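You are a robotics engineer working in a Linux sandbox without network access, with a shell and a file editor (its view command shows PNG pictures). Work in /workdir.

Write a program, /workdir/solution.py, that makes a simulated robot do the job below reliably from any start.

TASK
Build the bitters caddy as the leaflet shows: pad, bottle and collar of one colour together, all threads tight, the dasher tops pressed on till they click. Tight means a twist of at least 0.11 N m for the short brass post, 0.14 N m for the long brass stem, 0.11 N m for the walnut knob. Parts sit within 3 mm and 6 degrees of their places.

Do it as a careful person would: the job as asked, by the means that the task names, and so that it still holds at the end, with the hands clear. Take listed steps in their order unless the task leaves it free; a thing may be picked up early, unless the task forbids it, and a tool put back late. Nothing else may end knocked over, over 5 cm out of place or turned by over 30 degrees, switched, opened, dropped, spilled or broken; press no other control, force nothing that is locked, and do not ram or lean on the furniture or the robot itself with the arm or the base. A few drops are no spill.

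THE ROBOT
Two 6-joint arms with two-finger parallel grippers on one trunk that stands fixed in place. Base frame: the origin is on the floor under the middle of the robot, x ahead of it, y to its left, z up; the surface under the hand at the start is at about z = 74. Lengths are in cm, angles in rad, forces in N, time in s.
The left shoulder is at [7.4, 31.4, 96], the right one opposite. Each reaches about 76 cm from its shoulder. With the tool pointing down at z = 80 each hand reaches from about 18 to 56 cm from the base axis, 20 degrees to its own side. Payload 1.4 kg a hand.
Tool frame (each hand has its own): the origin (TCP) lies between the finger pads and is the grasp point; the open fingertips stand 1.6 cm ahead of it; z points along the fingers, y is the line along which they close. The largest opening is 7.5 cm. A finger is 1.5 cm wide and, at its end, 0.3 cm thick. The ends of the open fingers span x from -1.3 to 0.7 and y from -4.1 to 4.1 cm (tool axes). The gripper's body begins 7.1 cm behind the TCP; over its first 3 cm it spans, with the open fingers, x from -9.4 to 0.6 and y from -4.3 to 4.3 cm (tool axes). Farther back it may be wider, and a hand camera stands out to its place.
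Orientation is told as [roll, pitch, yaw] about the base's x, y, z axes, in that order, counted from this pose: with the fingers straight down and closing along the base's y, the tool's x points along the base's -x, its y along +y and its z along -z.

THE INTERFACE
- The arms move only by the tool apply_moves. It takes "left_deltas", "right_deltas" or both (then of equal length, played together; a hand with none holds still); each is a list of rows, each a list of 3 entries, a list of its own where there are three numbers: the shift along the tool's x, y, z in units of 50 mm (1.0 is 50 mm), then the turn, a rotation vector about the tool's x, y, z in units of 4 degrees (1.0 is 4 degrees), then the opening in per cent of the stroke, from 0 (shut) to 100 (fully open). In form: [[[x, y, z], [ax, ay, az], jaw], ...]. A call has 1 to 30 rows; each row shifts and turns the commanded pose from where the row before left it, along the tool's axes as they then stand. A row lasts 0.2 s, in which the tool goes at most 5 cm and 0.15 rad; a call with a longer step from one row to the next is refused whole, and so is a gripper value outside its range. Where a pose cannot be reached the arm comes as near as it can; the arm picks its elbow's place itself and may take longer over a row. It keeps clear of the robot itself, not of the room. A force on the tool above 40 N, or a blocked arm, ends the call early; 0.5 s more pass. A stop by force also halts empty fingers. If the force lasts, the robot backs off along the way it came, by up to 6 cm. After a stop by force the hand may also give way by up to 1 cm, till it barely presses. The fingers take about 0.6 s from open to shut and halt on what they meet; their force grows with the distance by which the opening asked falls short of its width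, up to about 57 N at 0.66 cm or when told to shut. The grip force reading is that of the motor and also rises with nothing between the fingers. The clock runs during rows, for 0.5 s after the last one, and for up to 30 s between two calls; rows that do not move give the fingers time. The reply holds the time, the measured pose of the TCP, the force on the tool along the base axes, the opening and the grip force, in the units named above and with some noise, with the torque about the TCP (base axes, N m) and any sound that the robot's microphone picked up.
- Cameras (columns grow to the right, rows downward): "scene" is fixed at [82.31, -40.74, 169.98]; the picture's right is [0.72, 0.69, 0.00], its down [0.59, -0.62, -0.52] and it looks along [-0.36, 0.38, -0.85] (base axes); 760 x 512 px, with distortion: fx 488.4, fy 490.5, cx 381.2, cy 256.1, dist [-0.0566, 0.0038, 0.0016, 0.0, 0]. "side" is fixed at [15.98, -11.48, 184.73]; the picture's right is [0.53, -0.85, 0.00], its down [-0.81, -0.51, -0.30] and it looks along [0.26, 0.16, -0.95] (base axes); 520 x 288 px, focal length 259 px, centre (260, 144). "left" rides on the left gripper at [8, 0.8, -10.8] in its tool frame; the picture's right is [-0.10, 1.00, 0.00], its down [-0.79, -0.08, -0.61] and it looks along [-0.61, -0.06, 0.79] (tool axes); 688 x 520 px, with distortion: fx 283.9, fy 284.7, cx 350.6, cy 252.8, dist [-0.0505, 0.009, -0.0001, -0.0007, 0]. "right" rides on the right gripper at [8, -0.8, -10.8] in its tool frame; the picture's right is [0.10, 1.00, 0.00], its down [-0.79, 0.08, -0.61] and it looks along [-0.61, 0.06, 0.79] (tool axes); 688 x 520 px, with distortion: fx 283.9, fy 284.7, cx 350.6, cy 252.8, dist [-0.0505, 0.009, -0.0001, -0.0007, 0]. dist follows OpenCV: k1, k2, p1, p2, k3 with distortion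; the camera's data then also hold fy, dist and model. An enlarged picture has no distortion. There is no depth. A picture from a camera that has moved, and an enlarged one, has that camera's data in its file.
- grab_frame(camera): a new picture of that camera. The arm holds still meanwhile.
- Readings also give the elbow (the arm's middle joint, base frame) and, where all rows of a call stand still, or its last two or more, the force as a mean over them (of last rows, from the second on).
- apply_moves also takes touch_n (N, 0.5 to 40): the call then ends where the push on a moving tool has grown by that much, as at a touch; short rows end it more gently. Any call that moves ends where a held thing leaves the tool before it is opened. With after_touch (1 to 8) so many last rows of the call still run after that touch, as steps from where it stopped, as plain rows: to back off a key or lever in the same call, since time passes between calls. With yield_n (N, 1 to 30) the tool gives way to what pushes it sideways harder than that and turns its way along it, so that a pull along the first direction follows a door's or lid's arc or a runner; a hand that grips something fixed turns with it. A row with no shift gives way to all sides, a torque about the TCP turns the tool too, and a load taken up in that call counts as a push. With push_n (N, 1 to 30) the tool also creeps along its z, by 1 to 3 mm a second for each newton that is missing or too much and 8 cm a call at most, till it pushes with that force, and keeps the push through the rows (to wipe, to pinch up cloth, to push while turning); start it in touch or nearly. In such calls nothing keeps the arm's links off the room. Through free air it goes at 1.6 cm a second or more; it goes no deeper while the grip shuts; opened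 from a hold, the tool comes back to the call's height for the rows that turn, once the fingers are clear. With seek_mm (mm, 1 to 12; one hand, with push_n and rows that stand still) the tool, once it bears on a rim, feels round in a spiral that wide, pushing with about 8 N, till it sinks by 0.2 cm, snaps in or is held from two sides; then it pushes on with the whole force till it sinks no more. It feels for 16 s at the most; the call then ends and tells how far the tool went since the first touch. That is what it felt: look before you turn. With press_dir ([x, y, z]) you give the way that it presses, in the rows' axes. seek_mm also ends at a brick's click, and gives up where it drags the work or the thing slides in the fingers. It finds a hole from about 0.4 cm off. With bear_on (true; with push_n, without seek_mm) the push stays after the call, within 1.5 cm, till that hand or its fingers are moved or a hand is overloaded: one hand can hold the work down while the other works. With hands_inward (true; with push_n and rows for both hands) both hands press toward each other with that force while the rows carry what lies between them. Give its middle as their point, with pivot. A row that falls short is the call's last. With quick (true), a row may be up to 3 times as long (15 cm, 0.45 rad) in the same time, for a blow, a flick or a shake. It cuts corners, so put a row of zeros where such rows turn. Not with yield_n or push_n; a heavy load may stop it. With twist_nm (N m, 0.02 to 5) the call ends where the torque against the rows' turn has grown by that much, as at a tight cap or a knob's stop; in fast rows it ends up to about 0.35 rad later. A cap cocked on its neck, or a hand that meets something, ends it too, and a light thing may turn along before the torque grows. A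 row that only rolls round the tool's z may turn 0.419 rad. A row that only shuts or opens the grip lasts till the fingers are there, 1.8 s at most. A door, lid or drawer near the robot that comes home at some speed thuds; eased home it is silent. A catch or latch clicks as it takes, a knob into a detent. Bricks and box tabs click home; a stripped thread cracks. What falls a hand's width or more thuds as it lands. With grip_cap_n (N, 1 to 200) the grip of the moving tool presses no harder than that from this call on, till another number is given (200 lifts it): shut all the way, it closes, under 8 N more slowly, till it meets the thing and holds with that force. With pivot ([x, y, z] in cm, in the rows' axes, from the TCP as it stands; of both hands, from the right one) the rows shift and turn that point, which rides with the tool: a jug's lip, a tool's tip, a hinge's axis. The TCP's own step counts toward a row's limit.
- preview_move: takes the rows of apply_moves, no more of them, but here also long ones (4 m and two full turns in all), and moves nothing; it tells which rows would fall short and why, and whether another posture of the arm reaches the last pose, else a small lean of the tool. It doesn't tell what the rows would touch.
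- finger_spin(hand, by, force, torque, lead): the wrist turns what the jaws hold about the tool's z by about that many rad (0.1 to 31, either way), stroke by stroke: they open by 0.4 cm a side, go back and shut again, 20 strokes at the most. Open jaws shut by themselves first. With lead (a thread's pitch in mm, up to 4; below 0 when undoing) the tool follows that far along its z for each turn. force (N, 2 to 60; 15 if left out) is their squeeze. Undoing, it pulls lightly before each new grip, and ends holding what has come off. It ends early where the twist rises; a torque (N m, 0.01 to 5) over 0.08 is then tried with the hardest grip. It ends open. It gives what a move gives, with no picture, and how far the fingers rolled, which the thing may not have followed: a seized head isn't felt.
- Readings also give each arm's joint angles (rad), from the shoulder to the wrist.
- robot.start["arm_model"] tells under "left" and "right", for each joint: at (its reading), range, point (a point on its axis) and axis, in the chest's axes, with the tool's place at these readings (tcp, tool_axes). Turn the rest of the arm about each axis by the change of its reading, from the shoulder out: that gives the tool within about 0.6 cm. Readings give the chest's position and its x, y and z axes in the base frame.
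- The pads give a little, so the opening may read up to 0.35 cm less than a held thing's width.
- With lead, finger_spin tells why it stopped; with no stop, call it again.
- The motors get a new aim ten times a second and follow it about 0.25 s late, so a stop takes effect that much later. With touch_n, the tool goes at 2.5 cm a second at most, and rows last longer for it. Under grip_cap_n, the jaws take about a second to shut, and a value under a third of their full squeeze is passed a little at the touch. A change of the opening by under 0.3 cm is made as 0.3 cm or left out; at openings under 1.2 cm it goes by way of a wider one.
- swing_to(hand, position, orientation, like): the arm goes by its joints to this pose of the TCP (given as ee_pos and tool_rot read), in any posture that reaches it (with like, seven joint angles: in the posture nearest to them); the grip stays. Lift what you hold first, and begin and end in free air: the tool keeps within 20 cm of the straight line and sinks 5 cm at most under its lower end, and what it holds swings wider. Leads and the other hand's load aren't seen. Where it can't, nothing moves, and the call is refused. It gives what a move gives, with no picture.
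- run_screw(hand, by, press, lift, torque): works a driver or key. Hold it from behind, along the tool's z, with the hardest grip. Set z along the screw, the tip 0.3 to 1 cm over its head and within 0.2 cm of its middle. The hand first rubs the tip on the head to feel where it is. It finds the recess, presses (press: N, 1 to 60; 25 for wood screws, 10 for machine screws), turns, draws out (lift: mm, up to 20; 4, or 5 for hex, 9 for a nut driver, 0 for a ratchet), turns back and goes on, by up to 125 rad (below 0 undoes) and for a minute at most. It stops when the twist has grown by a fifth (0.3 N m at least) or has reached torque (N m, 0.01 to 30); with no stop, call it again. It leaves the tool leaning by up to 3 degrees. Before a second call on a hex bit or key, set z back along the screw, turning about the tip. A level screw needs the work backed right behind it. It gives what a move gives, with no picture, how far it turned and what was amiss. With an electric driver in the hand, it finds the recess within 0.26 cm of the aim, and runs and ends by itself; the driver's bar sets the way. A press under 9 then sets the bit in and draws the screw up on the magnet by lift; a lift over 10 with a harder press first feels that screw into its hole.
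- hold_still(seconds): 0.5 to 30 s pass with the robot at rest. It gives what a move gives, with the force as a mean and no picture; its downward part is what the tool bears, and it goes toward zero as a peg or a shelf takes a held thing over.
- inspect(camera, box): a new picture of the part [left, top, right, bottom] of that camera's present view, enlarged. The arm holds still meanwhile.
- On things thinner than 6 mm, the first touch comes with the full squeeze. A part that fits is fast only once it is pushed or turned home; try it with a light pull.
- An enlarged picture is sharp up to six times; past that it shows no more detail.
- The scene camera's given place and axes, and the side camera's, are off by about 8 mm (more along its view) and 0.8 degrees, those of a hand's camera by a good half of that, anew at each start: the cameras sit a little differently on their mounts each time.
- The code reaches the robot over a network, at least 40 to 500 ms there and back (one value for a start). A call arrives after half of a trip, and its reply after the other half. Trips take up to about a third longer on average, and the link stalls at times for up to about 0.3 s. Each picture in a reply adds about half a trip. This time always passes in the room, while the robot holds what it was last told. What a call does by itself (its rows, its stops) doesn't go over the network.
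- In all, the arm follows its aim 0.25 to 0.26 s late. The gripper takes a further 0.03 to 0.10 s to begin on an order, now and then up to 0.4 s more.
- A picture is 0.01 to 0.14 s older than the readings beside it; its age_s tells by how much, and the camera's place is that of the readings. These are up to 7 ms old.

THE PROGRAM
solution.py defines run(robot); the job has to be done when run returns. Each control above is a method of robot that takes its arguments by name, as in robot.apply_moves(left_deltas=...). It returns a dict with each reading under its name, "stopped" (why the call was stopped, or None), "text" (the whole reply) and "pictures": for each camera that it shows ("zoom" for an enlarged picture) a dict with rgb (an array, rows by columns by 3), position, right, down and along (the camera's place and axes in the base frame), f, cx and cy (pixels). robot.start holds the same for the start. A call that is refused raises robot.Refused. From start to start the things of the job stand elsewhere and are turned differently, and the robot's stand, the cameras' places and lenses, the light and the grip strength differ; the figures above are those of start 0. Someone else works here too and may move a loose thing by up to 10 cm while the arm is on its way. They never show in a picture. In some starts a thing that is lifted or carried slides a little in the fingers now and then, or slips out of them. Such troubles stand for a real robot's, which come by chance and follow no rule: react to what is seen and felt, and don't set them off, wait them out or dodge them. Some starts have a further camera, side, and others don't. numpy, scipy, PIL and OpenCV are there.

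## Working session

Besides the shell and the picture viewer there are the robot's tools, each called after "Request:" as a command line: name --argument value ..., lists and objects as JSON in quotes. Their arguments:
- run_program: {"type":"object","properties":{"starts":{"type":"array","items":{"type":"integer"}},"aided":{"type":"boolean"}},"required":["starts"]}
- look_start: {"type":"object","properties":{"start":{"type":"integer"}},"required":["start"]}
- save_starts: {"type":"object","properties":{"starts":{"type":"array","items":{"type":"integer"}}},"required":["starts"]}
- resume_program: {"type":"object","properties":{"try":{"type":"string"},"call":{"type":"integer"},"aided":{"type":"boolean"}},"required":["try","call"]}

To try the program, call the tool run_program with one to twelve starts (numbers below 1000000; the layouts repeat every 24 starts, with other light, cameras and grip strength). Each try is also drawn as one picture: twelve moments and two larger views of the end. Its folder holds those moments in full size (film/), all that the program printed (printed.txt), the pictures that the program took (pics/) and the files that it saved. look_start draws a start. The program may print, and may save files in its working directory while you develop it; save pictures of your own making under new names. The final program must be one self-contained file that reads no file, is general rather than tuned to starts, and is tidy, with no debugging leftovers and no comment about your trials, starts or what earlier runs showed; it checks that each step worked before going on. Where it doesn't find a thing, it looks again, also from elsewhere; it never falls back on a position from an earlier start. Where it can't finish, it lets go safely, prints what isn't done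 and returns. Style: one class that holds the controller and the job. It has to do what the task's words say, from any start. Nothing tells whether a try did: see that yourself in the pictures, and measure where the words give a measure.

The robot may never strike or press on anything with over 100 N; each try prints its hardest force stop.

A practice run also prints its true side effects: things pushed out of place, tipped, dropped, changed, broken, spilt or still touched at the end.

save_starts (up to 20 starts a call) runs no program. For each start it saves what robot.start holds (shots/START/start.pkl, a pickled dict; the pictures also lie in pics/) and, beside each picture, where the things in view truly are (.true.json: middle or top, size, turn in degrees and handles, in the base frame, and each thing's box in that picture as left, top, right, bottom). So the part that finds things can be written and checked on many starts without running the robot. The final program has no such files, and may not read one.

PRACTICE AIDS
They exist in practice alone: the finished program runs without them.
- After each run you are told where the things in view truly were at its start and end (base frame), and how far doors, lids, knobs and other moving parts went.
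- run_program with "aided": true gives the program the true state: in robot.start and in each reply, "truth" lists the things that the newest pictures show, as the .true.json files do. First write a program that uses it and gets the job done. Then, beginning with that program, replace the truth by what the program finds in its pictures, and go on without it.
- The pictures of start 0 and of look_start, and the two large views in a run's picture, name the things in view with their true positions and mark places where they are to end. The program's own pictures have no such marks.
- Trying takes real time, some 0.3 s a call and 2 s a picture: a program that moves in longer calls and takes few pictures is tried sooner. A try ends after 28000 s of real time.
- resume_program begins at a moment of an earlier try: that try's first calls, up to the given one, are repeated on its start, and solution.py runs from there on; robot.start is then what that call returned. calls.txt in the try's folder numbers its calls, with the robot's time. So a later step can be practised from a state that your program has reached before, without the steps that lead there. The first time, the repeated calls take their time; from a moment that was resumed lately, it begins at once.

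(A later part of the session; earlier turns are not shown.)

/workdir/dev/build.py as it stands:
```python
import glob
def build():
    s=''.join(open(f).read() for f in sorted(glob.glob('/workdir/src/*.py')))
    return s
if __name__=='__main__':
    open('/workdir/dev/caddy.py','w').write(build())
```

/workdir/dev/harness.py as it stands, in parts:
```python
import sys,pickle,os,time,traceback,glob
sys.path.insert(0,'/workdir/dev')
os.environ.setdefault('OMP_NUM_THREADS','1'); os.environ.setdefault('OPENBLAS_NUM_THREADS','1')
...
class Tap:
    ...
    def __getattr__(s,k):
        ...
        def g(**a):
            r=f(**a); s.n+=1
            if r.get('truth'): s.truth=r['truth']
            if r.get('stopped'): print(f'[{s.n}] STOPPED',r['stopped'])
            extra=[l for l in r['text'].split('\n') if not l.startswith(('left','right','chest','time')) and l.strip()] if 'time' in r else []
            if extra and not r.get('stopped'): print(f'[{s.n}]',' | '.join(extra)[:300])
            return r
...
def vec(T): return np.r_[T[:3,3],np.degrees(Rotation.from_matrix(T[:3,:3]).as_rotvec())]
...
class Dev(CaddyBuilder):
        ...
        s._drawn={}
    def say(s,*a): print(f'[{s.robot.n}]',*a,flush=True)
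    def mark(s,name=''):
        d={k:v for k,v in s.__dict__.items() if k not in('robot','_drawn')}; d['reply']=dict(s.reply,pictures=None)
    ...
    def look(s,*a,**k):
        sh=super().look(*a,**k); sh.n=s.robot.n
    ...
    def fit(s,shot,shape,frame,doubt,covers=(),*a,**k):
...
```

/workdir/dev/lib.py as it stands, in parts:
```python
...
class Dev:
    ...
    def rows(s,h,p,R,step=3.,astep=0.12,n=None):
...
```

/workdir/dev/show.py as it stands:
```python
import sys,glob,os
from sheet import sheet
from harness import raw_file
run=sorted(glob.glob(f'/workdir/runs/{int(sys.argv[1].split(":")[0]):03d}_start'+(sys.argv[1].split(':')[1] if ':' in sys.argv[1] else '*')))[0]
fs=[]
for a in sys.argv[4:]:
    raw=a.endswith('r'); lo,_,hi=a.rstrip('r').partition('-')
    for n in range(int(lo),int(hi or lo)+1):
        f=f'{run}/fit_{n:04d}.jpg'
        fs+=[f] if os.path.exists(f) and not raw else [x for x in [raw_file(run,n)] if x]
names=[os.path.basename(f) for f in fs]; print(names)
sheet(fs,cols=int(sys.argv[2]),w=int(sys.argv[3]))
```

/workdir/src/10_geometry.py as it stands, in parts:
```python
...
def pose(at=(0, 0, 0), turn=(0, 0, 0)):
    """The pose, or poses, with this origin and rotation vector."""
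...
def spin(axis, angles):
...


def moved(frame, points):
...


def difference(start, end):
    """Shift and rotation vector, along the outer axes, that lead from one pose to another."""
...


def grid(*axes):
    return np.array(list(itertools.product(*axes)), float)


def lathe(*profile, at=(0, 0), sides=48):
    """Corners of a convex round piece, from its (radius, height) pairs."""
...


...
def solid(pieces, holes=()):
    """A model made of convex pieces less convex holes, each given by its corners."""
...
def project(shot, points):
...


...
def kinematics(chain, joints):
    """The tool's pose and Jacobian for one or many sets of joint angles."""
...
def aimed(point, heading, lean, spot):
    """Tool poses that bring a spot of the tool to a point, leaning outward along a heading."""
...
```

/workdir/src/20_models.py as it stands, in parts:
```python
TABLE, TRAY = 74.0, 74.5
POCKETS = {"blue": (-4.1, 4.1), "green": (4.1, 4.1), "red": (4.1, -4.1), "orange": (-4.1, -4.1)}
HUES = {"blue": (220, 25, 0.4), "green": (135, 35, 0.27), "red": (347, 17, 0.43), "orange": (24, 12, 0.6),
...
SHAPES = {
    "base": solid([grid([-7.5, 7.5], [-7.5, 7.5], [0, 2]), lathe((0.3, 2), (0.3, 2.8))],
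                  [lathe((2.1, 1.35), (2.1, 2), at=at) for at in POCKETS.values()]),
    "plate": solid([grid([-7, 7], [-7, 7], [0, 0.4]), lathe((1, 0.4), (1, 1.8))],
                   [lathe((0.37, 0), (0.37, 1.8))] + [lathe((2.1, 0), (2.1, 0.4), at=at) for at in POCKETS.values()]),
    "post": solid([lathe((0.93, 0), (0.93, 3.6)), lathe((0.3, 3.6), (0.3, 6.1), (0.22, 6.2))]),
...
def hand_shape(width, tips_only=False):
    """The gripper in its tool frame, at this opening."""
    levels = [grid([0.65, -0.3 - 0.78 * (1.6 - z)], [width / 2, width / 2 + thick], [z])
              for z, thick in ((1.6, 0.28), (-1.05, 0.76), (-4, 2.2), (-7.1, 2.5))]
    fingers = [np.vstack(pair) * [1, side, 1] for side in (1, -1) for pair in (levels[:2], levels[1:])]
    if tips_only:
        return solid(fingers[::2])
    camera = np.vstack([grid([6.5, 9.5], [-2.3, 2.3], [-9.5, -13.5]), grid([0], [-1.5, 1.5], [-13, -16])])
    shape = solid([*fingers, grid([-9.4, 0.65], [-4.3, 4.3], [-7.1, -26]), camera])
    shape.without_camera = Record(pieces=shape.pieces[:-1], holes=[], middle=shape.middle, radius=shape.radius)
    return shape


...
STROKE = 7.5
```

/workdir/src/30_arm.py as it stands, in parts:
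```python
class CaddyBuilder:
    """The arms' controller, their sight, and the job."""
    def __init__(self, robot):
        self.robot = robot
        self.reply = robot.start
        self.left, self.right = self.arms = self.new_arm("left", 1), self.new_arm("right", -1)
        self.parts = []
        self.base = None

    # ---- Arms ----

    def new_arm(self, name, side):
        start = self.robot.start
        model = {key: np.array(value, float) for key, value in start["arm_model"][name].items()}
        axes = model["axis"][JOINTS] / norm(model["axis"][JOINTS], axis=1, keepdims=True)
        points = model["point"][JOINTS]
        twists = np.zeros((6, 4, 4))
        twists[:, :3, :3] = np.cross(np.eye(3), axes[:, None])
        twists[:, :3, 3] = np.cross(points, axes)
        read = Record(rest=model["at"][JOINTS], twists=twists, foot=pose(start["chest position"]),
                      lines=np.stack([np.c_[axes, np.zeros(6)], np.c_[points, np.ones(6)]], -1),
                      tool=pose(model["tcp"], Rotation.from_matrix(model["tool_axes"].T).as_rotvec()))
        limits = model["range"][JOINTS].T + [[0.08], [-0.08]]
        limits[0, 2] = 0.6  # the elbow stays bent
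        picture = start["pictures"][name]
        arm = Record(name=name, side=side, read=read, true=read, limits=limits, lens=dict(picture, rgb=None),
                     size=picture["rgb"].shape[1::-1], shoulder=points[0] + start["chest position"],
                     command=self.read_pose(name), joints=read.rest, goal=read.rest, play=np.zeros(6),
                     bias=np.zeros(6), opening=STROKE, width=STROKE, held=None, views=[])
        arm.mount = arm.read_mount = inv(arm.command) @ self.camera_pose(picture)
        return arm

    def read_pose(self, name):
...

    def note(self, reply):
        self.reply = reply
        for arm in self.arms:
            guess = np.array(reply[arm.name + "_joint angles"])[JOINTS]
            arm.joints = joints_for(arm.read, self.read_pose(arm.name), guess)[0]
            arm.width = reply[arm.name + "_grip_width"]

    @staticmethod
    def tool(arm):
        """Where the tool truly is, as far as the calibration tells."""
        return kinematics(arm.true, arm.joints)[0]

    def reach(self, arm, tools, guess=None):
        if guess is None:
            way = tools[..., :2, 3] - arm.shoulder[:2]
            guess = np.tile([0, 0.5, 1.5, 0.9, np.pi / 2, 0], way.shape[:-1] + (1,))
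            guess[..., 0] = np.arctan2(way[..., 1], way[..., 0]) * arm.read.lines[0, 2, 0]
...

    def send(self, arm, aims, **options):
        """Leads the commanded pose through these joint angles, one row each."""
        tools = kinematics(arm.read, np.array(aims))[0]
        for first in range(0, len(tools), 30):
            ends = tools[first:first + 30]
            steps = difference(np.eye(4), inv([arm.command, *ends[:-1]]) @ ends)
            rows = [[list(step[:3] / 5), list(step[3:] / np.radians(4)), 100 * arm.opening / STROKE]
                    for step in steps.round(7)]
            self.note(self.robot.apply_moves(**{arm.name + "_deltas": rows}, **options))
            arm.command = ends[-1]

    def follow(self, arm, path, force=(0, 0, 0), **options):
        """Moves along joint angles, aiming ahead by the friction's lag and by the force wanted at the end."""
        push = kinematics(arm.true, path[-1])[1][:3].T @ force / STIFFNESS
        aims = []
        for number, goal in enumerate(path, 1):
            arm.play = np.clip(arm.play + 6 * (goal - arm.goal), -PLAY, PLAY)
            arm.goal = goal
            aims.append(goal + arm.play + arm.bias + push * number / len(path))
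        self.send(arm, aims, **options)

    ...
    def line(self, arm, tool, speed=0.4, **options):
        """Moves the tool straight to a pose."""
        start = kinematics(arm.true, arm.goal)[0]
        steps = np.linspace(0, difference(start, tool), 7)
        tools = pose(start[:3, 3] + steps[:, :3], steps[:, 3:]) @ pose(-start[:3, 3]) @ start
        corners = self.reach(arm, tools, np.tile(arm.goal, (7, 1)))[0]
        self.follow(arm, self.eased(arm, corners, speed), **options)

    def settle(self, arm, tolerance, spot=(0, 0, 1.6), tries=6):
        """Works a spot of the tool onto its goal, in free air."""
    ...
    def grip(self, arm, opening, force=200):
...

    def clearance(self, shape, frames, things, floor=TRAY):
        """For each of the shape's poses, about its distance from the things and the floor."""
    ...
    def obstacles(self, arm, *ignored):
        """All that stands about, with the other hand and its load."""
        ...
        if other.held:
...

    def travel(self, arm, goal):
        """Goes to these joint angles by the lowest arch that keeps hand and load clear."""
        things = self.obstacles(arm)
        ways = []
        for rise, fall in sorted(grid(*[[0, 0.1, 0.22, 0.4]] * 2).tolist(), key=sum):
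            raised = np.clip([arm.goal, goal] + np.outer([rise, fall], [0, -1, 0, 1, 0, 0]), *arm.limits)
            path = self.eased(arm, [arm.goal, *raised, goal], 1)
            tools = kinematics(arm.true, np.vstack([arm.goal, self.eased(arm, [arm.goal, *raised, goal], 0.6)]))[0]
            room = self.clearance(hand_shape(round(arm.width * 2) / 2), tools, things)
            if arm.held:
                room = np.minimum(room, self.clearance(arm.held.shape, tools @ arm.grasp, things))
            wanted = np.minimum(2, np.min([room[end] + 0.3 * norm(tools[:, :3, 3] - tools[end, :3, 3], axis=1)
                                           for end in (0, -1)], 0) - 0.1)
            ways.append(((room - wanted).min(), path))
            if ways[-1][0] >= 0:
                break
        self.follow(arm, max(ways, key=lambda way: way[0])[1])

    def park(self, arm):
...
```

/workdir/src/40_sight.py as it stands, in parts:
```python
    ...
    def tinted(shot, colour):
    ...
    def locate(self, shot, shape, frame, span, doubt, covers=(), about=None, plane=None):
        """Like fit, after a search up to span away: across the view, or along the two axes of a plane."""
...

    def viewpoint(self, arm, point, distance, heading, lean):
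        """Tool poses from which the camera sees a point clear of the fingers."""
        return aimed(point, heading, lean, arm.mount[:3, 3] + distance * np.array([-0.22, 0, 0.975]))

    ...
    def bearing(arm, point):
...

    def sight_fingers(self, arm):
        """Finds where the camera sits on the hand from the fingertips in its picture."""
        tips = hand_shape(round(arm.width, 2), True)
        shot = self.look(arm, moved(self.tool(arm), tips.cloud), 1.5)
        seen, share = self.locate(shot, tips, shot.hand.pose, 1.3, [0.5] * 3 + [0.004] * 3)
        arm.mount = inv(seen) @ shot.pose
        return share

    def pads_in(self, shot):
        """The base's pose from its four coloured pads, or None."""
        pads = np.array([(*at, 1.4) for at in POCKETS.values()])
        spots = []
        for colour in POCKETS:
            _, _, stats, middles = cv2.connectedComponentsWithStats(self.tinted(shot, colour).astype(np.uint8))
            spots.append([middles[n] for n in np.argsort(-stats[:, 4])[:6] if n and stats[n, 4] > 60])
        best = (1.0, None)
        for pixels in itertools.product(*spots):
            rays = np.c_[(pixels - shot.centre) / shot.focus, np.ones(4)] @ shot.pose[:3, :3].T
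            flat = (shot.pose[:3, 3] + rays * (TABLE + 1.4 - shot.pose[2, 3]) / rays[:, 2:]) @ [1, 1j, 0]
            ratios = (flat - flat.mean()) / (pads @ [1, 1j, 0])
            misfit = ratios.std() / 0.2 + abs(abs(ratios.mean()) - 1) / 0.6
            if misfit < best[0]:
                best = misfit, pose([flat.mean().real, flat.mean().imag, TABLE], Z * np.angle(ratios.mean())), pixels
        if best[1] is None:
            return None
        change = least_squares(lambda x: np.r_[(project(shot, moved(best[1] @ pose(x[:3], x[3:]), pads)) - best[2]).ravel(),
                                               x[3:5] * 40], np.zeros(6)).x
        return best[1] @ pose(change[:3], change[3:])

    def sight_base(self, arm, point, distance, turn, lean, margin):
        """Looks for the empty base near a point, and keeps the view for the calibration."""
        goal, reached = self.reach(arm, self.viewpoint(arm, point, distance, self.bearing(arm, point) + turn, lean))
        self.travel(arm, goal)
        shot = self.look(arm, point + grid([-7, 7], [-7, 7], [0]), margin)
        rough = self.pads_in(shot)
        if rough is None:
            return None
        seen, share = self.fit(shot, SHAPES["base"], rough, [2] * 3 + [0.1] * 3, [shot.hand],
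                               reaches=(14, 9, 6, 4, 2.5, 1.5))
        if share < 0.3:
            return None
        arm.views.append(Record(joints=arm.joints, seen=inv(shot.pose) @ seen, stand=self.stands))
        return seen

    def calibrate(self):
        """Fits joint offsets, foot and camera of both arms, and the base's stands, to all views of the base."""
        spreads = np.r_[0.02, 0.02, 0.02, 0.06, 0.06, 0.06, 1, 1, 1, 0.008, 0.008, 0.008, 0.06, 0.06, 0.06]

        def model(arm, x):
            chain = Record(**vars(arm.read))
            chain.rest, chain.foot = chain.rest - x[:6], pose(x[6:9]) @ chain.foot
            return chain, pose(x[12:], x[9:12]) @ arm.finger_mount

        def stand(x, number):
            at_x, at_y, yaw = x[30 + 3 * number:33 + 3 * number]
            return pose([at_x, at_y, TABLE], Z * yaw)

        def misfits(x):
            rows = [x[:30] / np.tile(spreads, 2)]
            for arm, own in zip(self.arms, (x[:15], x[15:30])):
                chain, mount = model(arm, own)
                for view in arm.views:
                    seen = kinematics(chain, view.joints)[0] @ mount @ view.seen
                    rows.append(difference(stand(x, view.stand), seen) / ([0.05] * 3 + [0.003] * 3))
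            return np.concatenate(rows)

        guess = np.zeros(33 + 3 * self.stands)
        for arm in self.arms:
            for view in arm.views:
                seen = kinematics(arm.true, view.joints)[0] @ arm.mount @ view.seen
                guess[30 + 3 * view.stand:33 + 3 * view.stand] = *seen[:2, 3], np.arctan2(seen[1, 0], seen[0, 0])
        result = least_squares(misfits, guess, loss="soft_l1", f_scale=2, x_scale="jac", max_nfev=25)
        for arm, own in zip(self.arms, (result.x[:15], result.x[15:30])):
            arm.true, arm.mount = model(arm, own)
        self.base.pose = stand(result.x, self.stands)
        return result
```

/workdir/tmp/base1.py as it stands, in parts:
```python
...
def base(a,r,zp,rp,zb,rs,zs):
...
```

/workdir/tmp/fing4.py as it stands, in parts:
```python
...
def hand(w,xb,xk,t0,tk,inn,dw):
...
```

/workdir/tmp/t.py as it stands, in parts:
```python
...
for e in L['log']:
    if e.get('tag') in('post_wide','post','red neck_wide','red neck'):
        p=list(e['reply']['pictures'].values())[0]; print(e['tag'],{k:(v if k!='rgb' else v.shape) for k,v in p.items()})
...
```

View /workdir/tmp/a.png

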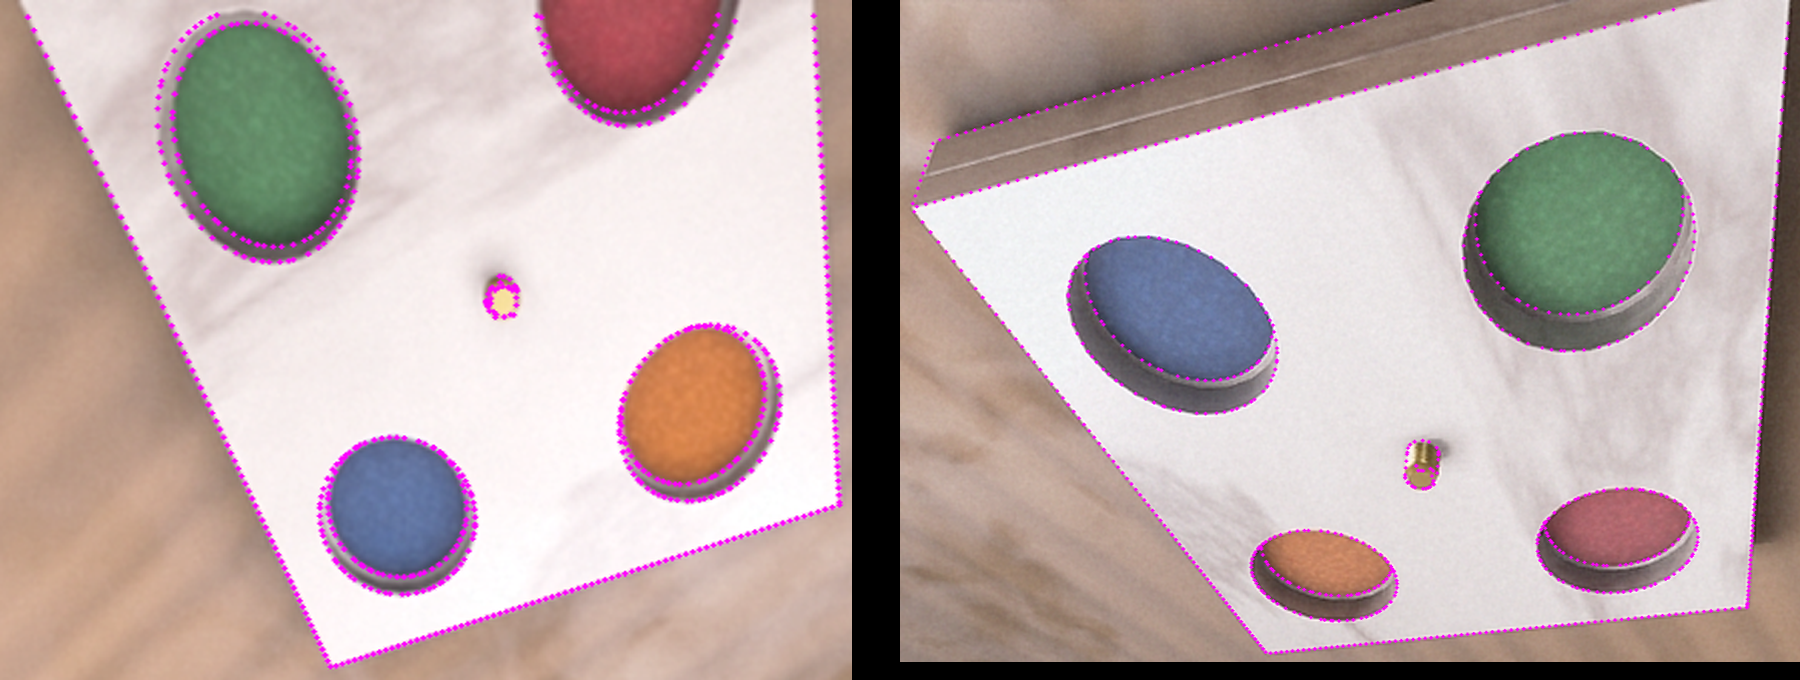

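```bash
cd /workdir/src; python3 - <<'E'
import re
def sub(f,a,b,n=1):
    s=open(f).read(); assert a in s,(f,a); open(f,'w').write(s.replace(a,b) if n==0 else s.replace(a,b,n))
def between(f,a,b,new):
    s=open(f).read(); i=s.index(a); j=s.index(b,i) if b else len(s); open(f,'w').write(s[:i]+new+s[j:])
between('20_models.py','    "base": solid','    "plate"','''    "base": solid([grid([-7.5, 7.5], [-7.5, 7.5], [0.25, 2]), lathe((0.37, 2), (0.37, 2.73), (0.3, 2.8))],
                  [lathe((1.89, 1.22), (2.07, 2), at=at) for at in POCKETS.values()]),
''')
between('20_models.py','    levels = [grid','    camera =','''    def level(z, thick):
        return grid([0.65, max(-0.465 - 0.92 * (1.6 - z), -7.5)], [width / 2, width / 2 + thick], [z])

    def pair(*levels):
        return [np.vstack(levels) * [1, side, 1] for side in (1, -1)]

    if tips_only:
        return solid(pair(level(1.6, 0.27), level(0.2, 0.522)))
    fingers = pair(level(1.6, 0.27), level(-1.1, 0.755)) + pair(level(-1.1, 0.755), level(-4, 2), level(-7.1, 2.5))
''')
sub('30_arm.py','''            self.note(self.robot.apply_moves(**{arm.name + "_deltas": rows}, **options))
            arm.command = ends[-1]
''','''            self.note(self.robot.apply_moves(**{arm.name + "_deltas": rows}, **options))
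            arm.command = ends[-1]
            if self.reply["stopped"]:
                arm.command, arm.goal, arm.adrift = self.read_pose(arm.name), arm.joints, True
                return
''')
sub('30_arm.py','held=None, views=[])','held=None, adrift=False, views=[])')
sub('30_arm.py','arm.mount = arm.read_mount = inv','arm.mount = arm.read_mount = arm.finger_mount = inv')
sub('30_arm.py','''        self.base = None
''','''        self.base = None
        self.stands = 0
''')
sub('30_arm.py','''    def travel(self, arm, goal):
        """Goes to these joint angles by the lowest arch that keeps hand and load clear."""
''','''    def rate(self, arm, tools, opening, things, floor=TRAY):
        """Joint angles for each tool pose, and a cost: high for strain or little room, infinite where it can't be."""
        joints, reached = self.reach(arm, tools)
        costs = np.full(len(tools), np.inf)
        if reached.any():
            room = self.clearance(hand_shape(opening), tools[reached], things, floor)
            strain = (8 * (1.05 - joints[:, 2]).clip(0) ** 2 + 0.1 * joints[:, 5] ** 2
                      + 0.5 * (joints[:, 4] - np.pi / 2) ** 2 + 3 * (abs(joints[:, 3]) - 1.2).clip(0) ** 2)
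            costs[reached] = strain[reached] + 4 * (0.7 - room).clip(0) ** 2 + np.where(room < 0, np.inf, 0)
        return joints, costs

    def travel(self, arm, goal):
        """Goes to these joint angles by the lowest arch that keeps hand and load clear."""
''')
between('40_sight.py','    def viewpoint(','    @staticmethod\n    def bearing','''    def view(self, arm, point, distance, turn=0.0, lean=0.0, lowest=TRAY + 4):
        """Takes the camera to see a point clear of the fingers, as near to this turn and lean as can be."""
        extras = grid(np.arange(8) * 0.12, [0, 0.3, 0.6], [0, 0.12, 0.24])
        spots = arm.mount[:3, 3] + np.outer(distance * (1 - extras[:, 2]), [-0.27, 0, 0.963])
        tools = aimed(point, self.bearing(arm, point) + turn * (1 - extras[:, 1]), lean + extras[:, 0], spots)
        joints, costs = self.rate(arm, tools, STROKE, self.obstacles(arm), lowest)
        costs += extras @ [3, 3, 6]
        if np.isfinite(costs.min()):
            self.travel(arm, joints[costs.argmin()])
        return np.isfinite(costs.min())

''')
between('40_sight.py','    def sight_fingers','    def calibrate','''    def sight_fingers(self, arm):
        """Finds where the camera sits on the hand from the fingertips in its picture."""
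        tips = hand_shape(round(arm.width, 2), True)
        shot = self.look(arm, moved(self.tool(arm), tips.cloud), 1.3)
        seen, share = max((self.locate(shot, tips, pose(shot.pose[:3, 2] * depth) @ shot.hand.pose, 1.3,
                                       [0.5] * 3 + [0.004] * 3) for depth in np.arange(-1, 1.1, 0.4)),
                          key=lambda found: found[1])
        if share > 0.3:
            arm.mount = arm.finger_mount = inv(seen) @ shot.pose
        return share > 0.3

    def pads_in(self, shot):
        """The base's rough pose from its blue, green and red pads, or None."""
        colours = list(POCKETS)[:3]
        pads = np.array([(*POCKETS[colour], 1.4) for colour in colours])
        corners = (pads - pads.mean(0)) @ [1, 1j, 0]
        spots = []
        for colour in colours:
            _, _, stats, middles = cv2.connectedComponentsWithStats(self.tinted(shot, colour).astype(np.uint8))
            spots.append([middles[n] for n in np.argsort(-stats[:, 4])[:7] if n and stats[n, 4] > 60])
        least, rough, chosen = 1, None, None
        for pixels in itertools.product(*spots):
            rays = np.c_[(pixels - shot.centre) / shot.focus, np.ones(3)] @ shot.pose[:3, :3].T
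            flat = (shot.pose[:3, 3] + rays * (TABLE + 1.4 - shot.pose[2, 3]) / rays[:, 2:]) @ [1, 1j, 0]
            ratios = (flat - flat.mean()) / corners
            misfit = ratios.std() / 0.25 + abs(abs(ratios.mean()) - 1) / 0.6
            if misfit < least:
                middle = flat.mean() - ratios.mean() * (pads.mean(0) @ [1, 1j, 0])
                least, chosen = misfit, pixels
                rough = pose([middle.real, middle.imag, TABLE], Z * np.angle(ratios.mean()))
        if rough is None:
            return None
        change = least_squares(lambda x: np.append(project(shot, moved(rough @ pose(x[:3], x[3:]), pads)) - chosen,
                                                   x[3:5] * 40), np.zeros(6)).x
        return rough @ pose(change[:3], change[3:])

    def sight_base(self, arm, point, distance, turn, lean, margin, lowest=TRAY + 6):
        """Looks for the empty base near a point, and keeps the view for the calibration."""
        if not self.view(arm, point, distance, turn, lean, lowest):
            return False
        shot = self.look(arm, point + grid([-7, 7], [-7, 7], [0]), margin)
        rough = self.pads_in(shot)
        if rough is None:
            return False
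        seen, share = self.fit(shot, SHAPES["base"], rough, [2] * 3 + [0.1] * 3, [shot.hand],
                               reaches=(14, 9, 6, 4, 2.5, 1.5))
        if share < 0.5:
            return False
        if self.base is None:
            self.base = Record(kind="base", colour=None, shape=SHAPES["base"], pose=seen, placed=True)
            self.parts.append(self.base)
        elif len(arm.views) > 2 and norm(difference(seen, self.base.pose) * [1, 1, 0, 0, 0, 15]) > 2:
            self.stands += 1
        arm.views.append(Record(joints=arm.joints, seen=inv(shot.pose) @ seen, stand=self.stands))
        self.calibrate()
        return True

''')
sub('40_sight.py','''                for view in arm.views:
                    seen = kinematics(chain, view.joints)[0] @ mount @ view.seen
                    rows.append(difference(stand(x, view.stand), seen) / ([0.05] * 3 + [0.003] * 3))
            return np.concatenate(rows)
''','''                if arm.views:
                    joints, seen, stands = map(np.array, zip(*arm.views))
                    rows.append(difference(stand(x)[stands], kinematics(chain, joints)[0] @ mount @ seen)
                                / ([0.04] * 3 + [0.003] * 3))
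            return np.concatenate(rows, axis=None)
''')
sub('40_sight.py','''        def stand(x, number):
            at_x, at_y, yaw = x[30 + 3 * number:33 + 3 * number]
            return pose([at_x, at_y, TABLE], Z * yaw)
''','''        def stand(x):
            flat = x[30:].reshape(-1, 3)
            return pose(flat * [1, 1, 0] + TABLE * Z, flat * Z)
''')
sub('40_sight.py','''            for view in arm.views:
                seen = kinematics(arm.true, view.joints)[0] @ arm.mount @ view.seen
                guess[30 + 3 * view.stand:33 + 3 * view.stand] = *seen[:2, 3], np.arctan2(seen[1, 0], seen[0, 0])
''','''            for joints, seen, number in arm.views:
                seen = kinematics(arm.true, joints)[0] @ arm.mount @ seen
                guess[30 + 3 * number:33 + 3 * number] = *seen[:2, 3], np.arctan2(seen[1, 0], seen[0, 0])
''')
sub('40_sight.py','stand(result.x, self.stands)','stand(result.x)[-1]')
sub('40_sight.py','Record(joints=arm.joints, seen=inv(shot.pose) @ seen, stand=self.stands)','(arm.joints, inv(shot.pose) @ seen, self.stands)')
E
cat > 50_setup.py <<'E'
    # ---- Getting ready ----

    def find_base(self, arm):
        near = [] if self.base is None else [self.base.pose[:2, 3]]
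        for at in [*near, (47, 6), (36, 0), (52, 18), (52, -8), (38, 15), (38, -15), (60, 5)]:
            if any(self.sight_base(arm, np.r_[at, TABLE + 2], 36, turn, 0.15, 20, TABLE + 14) for turn in (0, 0.5)):
                return
        raise RuntimeError("the base isn't to be found")

    def get_to_know(self, arm, views):
        """Calibrates an arm on the base from these (distance, turn, lean) views."""
        self.park(self.right if arm is self.left else self.left)
        if not arm.views:
            for at, opening in (((30, 17), 4), ((30, 17), 6), ((24, 25), 3), ((35, 8), 5)):
                self.travel(arm, self.reach(arm, aimed([at[0], at[1] * arm.side, 93], -0.5 * arm.side, 0, Z))[0])
                self.grip(arm, opening)
                if self.sight_fingers(arm):
                    break
            self.grip(arm, STROKE)
        self.find_base(arm)
        for distance, turn, lean in views:
            self.sight_base(arm, self.base.pose[:3, 3] + 2 * Z, distance, turn, lean, 3 if len(arm.views) > 1 else 6)

    def slide_base(self, arm):
        """Pinches the wall between two pockets and slides the base to where both hands can work upright."""
        yaw = np.arctan2(self.base.pose[1, 0], self.base.pose[0, 0])
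        target = pose([*WORK, TABLE], Z * (yaw - yaw % (np.pi / 2) + np.pi / 4))
        walls, headings, leans = grid(np.arange(4) * np.pi / 2, [0, np.pi], np.arange(7) * 0.1).T
        holds = spin(Z, walls) @ aimed([-4.1, 0, 1.3], headings, leans, [0.35, 0, 1.6])
        things = self.obstacles(arm, self.base)
        joints, costs = self.rate(arm, pose(3 * Z) @ self.base.pose @ holds, STROKE, things)
        best = np.argmin(costs + self.rate(arm, target @ holds, STROKE, things)[1] + leans)
        self.travel(arm, joints[best])
        self.settle(arm, 0.2)
        self.line(arm, self.base.pose @ holds[best])
        self.settle(arm, 0.1, tries=2)
        self.grip(arm, 0)
        end = target @ holds[best]
        for _ in range(3):
            way = difference(self.tool(arm), end)[:3]
            if not 3.5 < arm.width < 4.8 or norm(way) < 1:
                break
            self.line(arm, end, 0.2, force=8 * way / norm(way), onset=4)
            arm.goal = arm.joints
        self.follow(arm, [arm.goal] * 3)
        if arm.width > 3.5:
            self.base.pose = self.tool(arm) @ inv(holds[best])
        self.grip(arm, STROKE)
        self.line(arm, pose(3 * Z) @ self.tool(arm))

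    def prepare(self):
        self.get_to_know(self.left, [(28, 0.6, 0.3), (28, -0.6, 0.5)])
        for _ in range(4):
            if norm(self.base.pose[:2, 3] - WORK) < 2.5:
                break
            self.slide_base(self.left)
            self.find_base(self.left)
        views = [(25, 0, 0), (27, 1.3, 0), (27, -1.3, 0), (24, 0, 0.65), (24, 0.7, 0.35), (24, -0.7, 0.35)]
        for arm in self.arms:
            self.get_to_know(arm, views)

E
python3 - <<'E'
def sub(f,a,b):
    s=open(f).read(); assert a in s,(f,a); open(f,'w').write(s.replace(a,b,1))
sub('20_models.py','POCKETS = {','WORK = np.array([31.0, 1.0])  # where the base is built on\nPOCKETS = {')
sub('30_arm.py','def follow(self, arm, path, force=(0, 0, 0), **options):','def follow(self, arm, path, force=(0, 0, 0), onset=1, **options):')
sub('30_arm.py','push * number / len(path))','push * min(1, onset * number / len(path)))')
E
cat >> /workdir/dev/harness.py <<'E'
def _cal(s):
    s._cal=CaddyBuilder.calibrate(s); return s._cal
Dev.calibrate=_cal
def _settle(s,arm,tol,spot=(0,0,1.6),tries=6):
    n=s.robot.n; e=lambda:(moved(kinematics(arm.true,arm.goal)[0],[spot])-moved(s.tool(arm),[spot]))[0]*10
    e0=e(); r=CaddyBuilder.settle(s,arm,tol,spot,tries)
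    if getattr(s,'VS',0): s.say('settle',e0.round(1),'->',e().round(1),s.robot.n-n,'bias',(arm.bias*1e3).round(0))
    return r
Dev.settle=_settle
def report_cal(s):
    r=s._cal; print((r.x[:30].reshape(2,15)*np.r_[[57.3]*6,1,1,1,[57.3]*3,1,1,1]).round(2)); f=r.fun[30:].reshape(-1,6)*([.4]*3+[.172]*3); print('views',[len(a.views) for a in s.arms],'rms',f.std(0).round(2),'max',abs(f).max(0).round(2),'base',vec(s.base.pose))
E
cat > /workdir/solution.py <<'E'
import sys; sys.path.insert(0,'/workdir/dev')
from harness import *
def run(robot):
    d=Dev(robot); d.VS=1; T=robot.start['truth']
    d.prepare(); report_cal(d); d.mark('prepared')
    tags=[]
    for arm,names in((d.right,['post','stem','knob','gallery']),(d.left,['green bitters','red bitters','red neck','dasher'])):
        d.park(d.right if arm is d.left else d.left)
        for n in names:
            t=[t for t in T if n in t['name'] and (t['centre'][1]>0)==(arm is d.left)][-1]; P=np.array(t['centre'],float)
            for turn,lean in((0,.3),(.8,.5),(-.8,.7)):
                if d.view(arm,P,24 if n in('gallery',) or 'bitters' in n else 21,turn,lean,TRAY+5.5):
                    d.look(arm,P+grid(*[[-.4*s,.4*s] for s in t['size']]),1.3); tags.append((d.robot.n,n,t))
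    pickle.dump(tags,open('tags.pkl','wb')); d.mark('end')
E
cd /workdir; python3 dev/build.py
```

```text
(no output)
```

Request:
run_program --starts '[10,13]' --aided true

```text
start 10: the program crashed; ended at 76 s after 43 calls; force stops 0; side effects: bc base is still touched; picture: runs/013_start10/film.png
truly, at the start (base frame, cm): marble caddy base middle [45.3, 10.0, 75.4], turned -147.0 degrees; walnut gallery plate middle [58.3, -26.1, 75.4], turned -90.0 degrees; orange bitters bottle middle [61.3, 38.3, 79.9], turned -90.0 degrees; orange neck collar middle [50.6, 44.4, 75.0], turned 18.0 degrees; red bitters bottle middle [61.3, 50.7, 79.9], turned -90.0 degrees; red neck collar middle [52.8, 32.1, 75.0], turned -90.0 degrees; green bitters bottle middle [61.3, 32.1, 79.9], turned -90.0 degrees; green neck collar middle [52.8, 50.7, 75.0], turned -90.0 degrees; blue bitters bottle middle [61.3, 44.5, 79.9], turned -90.0 degrees; blue neck collar middle [52.8, 38.3, 75.0], turned -90.0 degrees; short brass post middle [56.8, -38.1, 77.6], turned -90.0 degrees; long brass stem middle [62.3, -38.1, 78.4], turned -90.0 degrees; walnut knob middle [46.3, -38.6, 75.8], turned -90.0 degrees; steel dasher top middle [45.3, 44.5, 76.0], turned -90.0 degrees; steel dasher top middle [45.3, 35.2, 76.0], turned -90.0 degrees; steel dasher top middle [44.9, -28.4, 76.0], turned -116.0 degrees
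truly, at the end (base frame, cm): marble caddy base middle [36.2, 3.8, 75.4], turned -127.0 degrees; walnut gallery plate middle [58.3, -26.1, 75.4], turned -90.0 degrees; orange bitters bottle middle [61.3, 38.3, 79.9], turned -90.0 degrees; orange neck collar middle [50.6, 44.4, 75.0], turned 18.0 degrees; red bitters bottle middle [61.3, 50.7, 79.9], turned -90.0 degrees; red neck collar middle [52.8, 32.1, 75.0], turned -90.0 degrees; green bitters bottle middle [61.3, 32.1, 79.9], turned -90.0 degrees; green neck collar middle [52.8, 50.7, 75.0], turned -90.0 degrees; blue bitters bottle middle [61.3, 44.5, 79.9], turned -90.0 degrees; blue neck collar middle [52.8, 38.3, 75.0], turned -90.0 degrees; short brass post middle [56.8, -38.1, 77.6], turned -90.0 degrees; long brass stem middle [62.3, -38.1, 78.4], turned -90.0 degrees; walnut knob middle [46.3, -38.6, 75.8], turned -90.0 degrees; steel dasher top middle [45.3, 44.5, 76.0], turned -90.0 degrees; steel dasher top middle [45.3, 35.2, 76.0], turned -90.0 degrees; steel dasher top middle [44.9, -28.4, 76.0], turned -116.0 degrees
[12] settle [ 1.2  1.1 -1.7] -> [ 1.2  1.1 -1.7] 0 bias [0. 0. 0. 0. 0. 0.]
[15] settle [0.6 1.7 2.4] -> [-3.3  3.1 -1.1] 2 bias [-0. -8. -3. -2.  3. -1.]
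[23] settle [-2.1 -1.1 -3.4] -> [ 1.4  0.7 -0.3] 1 bias [  2.   5. -14.   8.  -0.  -1.]
[26] settle [0.2 2.2 0.7] -> [-0.3  0.1 -1.6] 2 bias [ -2.  -3. -11.   6.  -2.  -0.]
[34] settle [-1.1  2.4 -4.2] -> [ 0.5 -1.6 -1.5] 1 bias [ -2.   8. -18.  15.  -1.  -6.]
[37] settle [-1.3 -0.7 -0.8] -> [-1.6 -0.4 -0.3] 2 bias [-0. -0.  3. -2.  0. -3.]
Traceback (most recent call last):
  File "solution.py", line 5, in run
    d.prepare(); report_cal(d); d.mark('prepared')
    ~~~~~~~~~^^
  File "/workdir/dev/caddy.py", line 633, in prepare
    self.slide_base(self.left)
    ~~~~~~~~~~~~~~~^^^^^^^^^^^
  File "/workdir/dev/caddy.py", line 622, in slide_base
    self.follow(arm, [arm.goal] * 3)
    ~~~~~~~~~~~^^^^^^^^^^^^^^^^^^^^^
  File "/workdir/dev/caddy.py", line 270, in follow
    self.send(arm, aims, **options)
    ~~~~~~~~~^^^^^^^^^^^^^^^^^^^^^^
  File "/workdir/dev/caddy.py", line 256, in send
    self.note(self.robot.apply_moves(**{arm.name + "_deltas": rows}, **options))
              ~~~~~~~~~~~~~~~~~~~~~~^^^^^^^^^^^^^^^^^^^^^^^^^^^^^^^^^^^^^^^^^^^
  File "/workdir/dev/harness.py", line 13, in g
    r=f(**a); s.n+=1
Refused: row 1 steps farther than a row can; nothing moved

start 13: the program crashed; ended at 49 s after 22 calls; force stops 0; side effects: bc base is still touched; picture: runs/013_start13/film.png
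truly, at the start (base frame, cm): marble caddy base middle [54.2, 4.4, 75.4], turned -80.0 degrees; walnut gallery plate middle [58.5, -26.3, 75.4], turned -85.0 degrees; orange bitters bottle middle [61.3, 38.3, 79.9], turned -90.0 degrees; orange neck collar middle [52.8, 44.5, 75.0], turned -90.0 degrees; red bitters bottle middle [61.3, 50.7, 79.9], turned -90.0 degrees; red neck collar middle [52.8, 32.1, 75.0], turned -90.0 degrees; green bitters bottle middle [61.3, 32.1, 79.9], turned -90.0 degrees; green neck collar middle [52.8, 50.7, 75.0], turned -90.0 degrees; blue bitters bottle middle [61.3, 44.5, 79.9], turned -90.0 degrees; blue neck collar middle [46.6, 42.4, 75.0], turned 18.0 degrees; short brass post middle [58.0, -38.4, 77.6], turned -85.0 degrees; long brass stem middle [63.5, -38.0, 78.4], turned -85.0 degrees; walnut knob middle [47.6, -39.7, 75.8], turned -85.0 degrees; steel dasher top middle [43.8, 47.8, 76.0], turned 139.0 degrees; steel dasher top middle [45.3, 35.2, 76.0], turned -90.0 degrees; steel dasher top middle [44.0, -26.1, 76.0], turned 132.0 degrees
truly, at the end (base frame, cm): marble caddy base middle [32.9, 0.1, 75.4], turned -47.0 degrees; walnut gallery plate middle [58.5, -26.3, 75.4], turned -85.0 degrees; orange bitters bottle middle [61.3, 38.3, 79.9], turned -90.0 degrees; orange neck collar middle [52.8, 44.5, 75.0], turned -90.0 degrees; red bitters bottle middle [61.3, 50.7, 79.9], turned -90.0 degrees; red neck collar middle [52.8, 32.1, 75.0], turned -90.0 degrees; green bitters bottle middle [61.3, 32.1, 79.9], turned -90.0 degrees; green neck collar middle [52.8, 50.7, 75.0], turned -90.0 degrees; blue bitters bottle middle [61.3, 44.5, 79.9], turned -90.0 degrees; blue neck collar middle [46.6, 42.4, 75.0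], turned 18.0 degrees; short brass post middle [58.0, -38.4, 77.6], turned -85.0 degrees; long brass stem middle [63.5, -38.0, 78.4], turned -85.0 degrees; walnut knob middle [47.6, -39.7, 75.8], turned -85.0 degrees; steel dasher top middle [43.8, 47.8, 76.0], turned 139.0 degrees; steel dasher top middle [45.3, 35.2, 76.0], turned -90.0 degrees; steel dasher top middle [44.0, -26.1, 76.0], turned 132.0 degrees
[12] settle [-0.4 -1.  -0.8] -> [-0.4 -1.  -0.8] 0 bias [0. 0. 0. 0. 0. 0.]
[15] settle [-0.7  0.7 -0.8] -> [-1.4  2.1 -0.5] 2 bias [ 1.  2.  1. -2. -4.  0.]
Traceback (most recent call last):
  File "solution.py", line 5, in run
    d.prepare(); report_cal(d); d.mark('prepared')
    ~~~~~~~~~^^
  File "/workdir/dev/caddy.py", line 633, in prepare
    self.slide_base(self.left)
    ~~~~~~~~~~~~~~~^^^^^^^^^^^
  File "/workdir/dev/caddy.py", line 622, in slide_base
    self.follow(arm, [arm.goal] * 3)
    ~~~~~~~~~~~^^^^^^^^^^^^^^^^^^^^^
  File "/workdir/dev/caddy.py", line 270, in follow
    self.send(arm, aims, **options)
    ~~~~~~~~~^^^^^^^^^^^^^^^^^^^^^^
  File "/workdir/dev/caddy.py", line 256, in send
    self.note(self.robot.apply_moves(**{arm.name + "_deltas": rows}, **options))
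              ~~~~~~~~~~~~~~~~~~~~~~^^^^^^^^^^^^^^^^^^^^^^^^^^^^^^^^^^^^^^^^^^^
  File "/workdir/dev/harness.py", line 13, in g
    r=f(**a); s.n+=1
Refused: row 1 steps farther than a row can; nothing moved
```

```bash
cd /workdir; cat > dev/ed.py <<'E'
import os
def P(f): return f if f.startswith('/') else '/workdir/src/'+f
def sub(f,a,b):
    f=P(f); s=open(f).read(); assert s.count(a)>=1,(f,a); open(f,'w').write(s.replace(a,b,1))
def between(f,a,b,new):
    f=P(f); s=open(f).read(); i=s.index(a); j=s.index(b,i+1) if b else len(s); open(f,'w').write(s[:i]+new+s[j:])
def build(): os.system('python3 /workdir/dev/build.py')
E
python3 - <<'E'
import sys; sys.path.insert(0,'dev')
from ed import *
between('30_arm.py','        tools = kinematics(arm.read, np.array(aims))[0]','        for first in','''        tools = [arm.command]
        for tool in kinematics(arm.read, np.array(aims))[0]:
            step = difference(tools[-1], tool)
            steps = np.linspace(0, step, 2 + int(max(norm(step[:3]) / 4.9, norm(step[3:]) / 0.145)))[1:]
            tools.extend(stepped(tools[-1], steps))
        del tools[0]
''')
sub('30_arm.py','inv([arm.command, *ends[:-1]]) @ ends','inv([arm.command, *ends[:-1]]) @ np.array(ends)')
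between('30_arm.py','        steps = np.linspace(0, difference(start, tool), 7)','        corners =','''        tools = stepped(start, np.linspace(0, difference(start, tool), 7))
''')
sub('10_geometry.py','def grid(','''def stepped(start, steps):
    """The poses that these differences lead to."""
    return pose(start[:3, 3] + steps[..., :3], steps[..., 3:]) @ pose(-start[:3, 3]) @ start


def grid(''')
H='/workdir/dev/harness.py'
between(H,"            if r.get('stopped')","            return r",'''            if r.get('stopped'): print(f'[{s.n}] STOPPED',r['stopped'][:200])
            extra=[l for l in r['text'].split('\\n') if not l.startswith(('left','right','chest','time')) and l.strip()] if 'time' in r else []
            if extra and not r.get('stopped'): print(f'[{s.n}]',' | '.join(extra)[:300])
            if 'time' in r:
                h=a.get('hand') or ('left' if 'left_deltas' in a else 'right')
                with open('trace.txt','a') as o: print(s.n,k[:5],h[0],len(a.get(h+'_deltas',[])),'t',r['time'],r[h+'_ee_pos'],r[h+'_tool_rot'],'w',r[h+'_grip_width'],r[h+'_grasp_force'],'F',r.get(h+'_mean force',r[h+'_contact_force']),r[h+'_moment'],*extra,file=o)
''')
sub(H,"def say(s,*a): print(f'[{s.robot.n}]',*a,flush=True)","""def say(s,*a):
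        with open('log.txt','a') as o: print(f'[{s.robot.n}]',*a,file=o)""")
sub(H,"def report_cal(s):\n    r=s._cal; print(","def report_cal(s):\n    print=s.say; r=s._cal; print(")
build()
E
python3 dev/show.py 13:10 4 450 10 20 31
```

```text
[]Traceback (most recent call last):
    fh = fp.fileno()
         ^^^^^^^^^
AttributeError: '_idat' object has no attribute 'fileno'

During handling of the above exception, another exception occurred:

Traceback (most recent call last):
  File "/workdir/dev/show.py", line 12, in <module>
    sheet(fs,cols=int(sys.argv[2]),w=int(sys.argv[3]))
    ~~~~~^^^^^^^^^^^^^^^^^^^^^^^^^^^^^^^^^^^^^^^^^^^^^
  File "/workdir/dev/sheet.py", line 10, in sheet
    W.save(out)
    ~~~~~~^^^^^
ValueError: cannot write empty image
```

Request:
run_program --starts '[10,13]' --aided true

```text
start 10: the program ran to its end; ended at 280 s after 142 calls; force stops 0; side effects: none; picture: runs/014_start10/film.png
truly, at the start (base frame, cm): marble caddy base middle [45.3, 10.0, 75.4], turned -147.0 degrees; walnut gallery plate middle [58.3, -26.1, 75.4], turned -90.0 degrees; orange bitters bottle middle [61.3, 38.3, 79.9], turned -90.0 degrees; orange neck collar middle [50.6, 44.4, 75.0], turned 18.0 degrees; red bitters bottle middle [61.3, 50.7, 79.9], turned -90.0 degrees; red neck collar middle [52.8, 32.1, 75.0], turned -90.0 degrees; green bitters bottle middle [61.3, 32.1, 79.9], turned -90.0 degrees; green neck collar middle [52.8, 50.7, 75.0], turned -90.0 degrees; blue bitters bottle middle [61.3, 44.5, 79.9], turned -90.0 degrees; blue neck collar middle [52.8, 38.3, 75.0], turned -90.0 degrees; short brass post middle [56.8, -38.1, 77.6], turned -90.0 degrees; long brass stem middle [62.3, -38.1, 78.4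], turned -90.0 degrees; walnut knob middle [46.3, -38.6, 75.8], turned -90.0 degrees; steel dasher top middle [45.3, 44.5, 76.0], turned -90.0 degrees; steel dasher top middle [45.3, 35.2, 76.0], turned -90.0 degrees; steel dasher top middle [44.9, -28.4, 76.0], turned -116.0 degrees
truly, at the end (base frame, cm): marble caddy base middle [33.5, 2.4, 75.4], turned -130.0 degrees; walnut gallery plate middle [58.3, -26.1, 75.4], turned -90.0 degrees; orange bitters bottle middle [61.3, 38.3, 79.9], turned -90.0 degrees; orange neck collar middle [50.6, 44.4, 75.0], turned 18.0 degrees; red bitters bottle middle [61.3, 50.7, 79.9], turned -90.0 degrees; red neck collar middle [52.8, 32.1, 75.0], turned -90.0 degrees; green bitters bottle middle [61.3, 32.1, 79.9], turned -90.0 degrees; green neck collar middle [52.8, 50.7, 75.0], turned -90.0 degrees; blue bitters bottle middle [61.3, 44.5, 79.9], turned -90.0 degrees; blue neck collar middle [52.8, 38.3, 75.0], turned -90.0 degrees; short brass post middle [56.8, -38.1, 77.6], turned -90.0 degrees; long brass stem middle [62.3, -38.1, 78.4], turned -90.0 degrees; walnut knob middle [46.3, -38.6, 75.8], turned -90.0 degrees; steel dasher top middle [45.3, 44.5, 76.0], turned -90.0 degrees; steel dasher top middle [45.3, 35.2, 76.0], turned -90.0 degrees; steel dasher top middle [44.9, -28.4, 76.0], turned -116.0 degrees

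start 13: the program ran to its end; ended at 289 s after 133 calls; force stops 0; side effects: none; picture: runs/014_start13/film.png
truly, at the start (base frame, cm): marble caddy base middle [54.2, 4.4, 75.4], turned -80.0 degrees; walnut gallery plate middle [58.5, -26.3, 75.4], turned -85.0 degrees; orange bitters bottle middle [61.3, 38.3, 79.9], turned -90.0 degrees; orange neck collar middle [52.8, 44.5, 75.0], turned -90.0 degrees; red bitters bottle middle [61.3, 50.7, 79.9], turned -90.0 degrees; red neck collar middle [52.8, 32.1, 75.0], turned -90.0 degrees; green bitters bottle middle [61.3, 32.1, 79.9], turned -90.0 degrees; green neck collar middle [52.8, 50.7, 75.0], turned -90.0 degrees; blue bitters bottle middle [61.3, 44.5, 79.9], turned -90.0 degrees; blue neck collar middle [46.6, 42.4, 75.0], turned 18.0 degrees; short brass post middle [58.0, -38.4, 77.6], turned -85.0 degrees; long brass stem middle [63.5, -38.0, 78.4], turned -85.0 degrees; walnut knob middle [47.6, -39.7, 75.8], turned -85.0 degrees; steel dasher top middle [43.8, 47.8, 76.0], turned 139.0 degrees; steel dasher top middle [45.3, 35.2, 76.0], turned -90.0 degrees; steel dasher top middle [44.0, -26.1, 76.0], turned 132.0 degrees
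truly, at the end (base frame, cm): marble caddy base middle [32.9, 0.3, 75.4], turned -47.0 degrees; walnut gallery plate middle [58.5, -26.3, 75.4], turned -85.0 degrees; orange bitters bottle middle [61.3, 38.3, 79.9], turned -90.0 degrees; orange neck collar middle [52.8, 44.5, 75.0], turned -90.0 degrees; red bitters bottle middle [61.3, 50.7, 79.9], turned -90.0 degrees; red neck collar middle [52.8, 32.1, 75.0], turned -90.0 degrees; green bitters bottle middle [61.3, 32.1, 79.9], turned -90.0 degrees; green neck collar middle [52.8, 50.7, 75.0], turned -90.0 degrees; blue bitters bottle middle [61.3, 44.5, 79.9], turned -90.0 degrees; blue neck collar middle [46.6, 42.4, 75.0], turned 18.0 degrees; short brass post middle [58.0, -38.4, 77.6], turned -85.0 degrees; long brass stem middle [63.5, -38.0, 78.4], turned -85.0 degrees; walnut knob middle [47.6, -39.7, 75.8], turned -85.0 degrees; steel dasher top middle [43.8, 47.8, 76.0], turned 139.0 degrees; steel dasher top middle [45.3, 35.2, 76.0], turned -90.0 degrees; steel dasher top middle [44.0, -26.1, 76.0], turned 132.0 degrees
```

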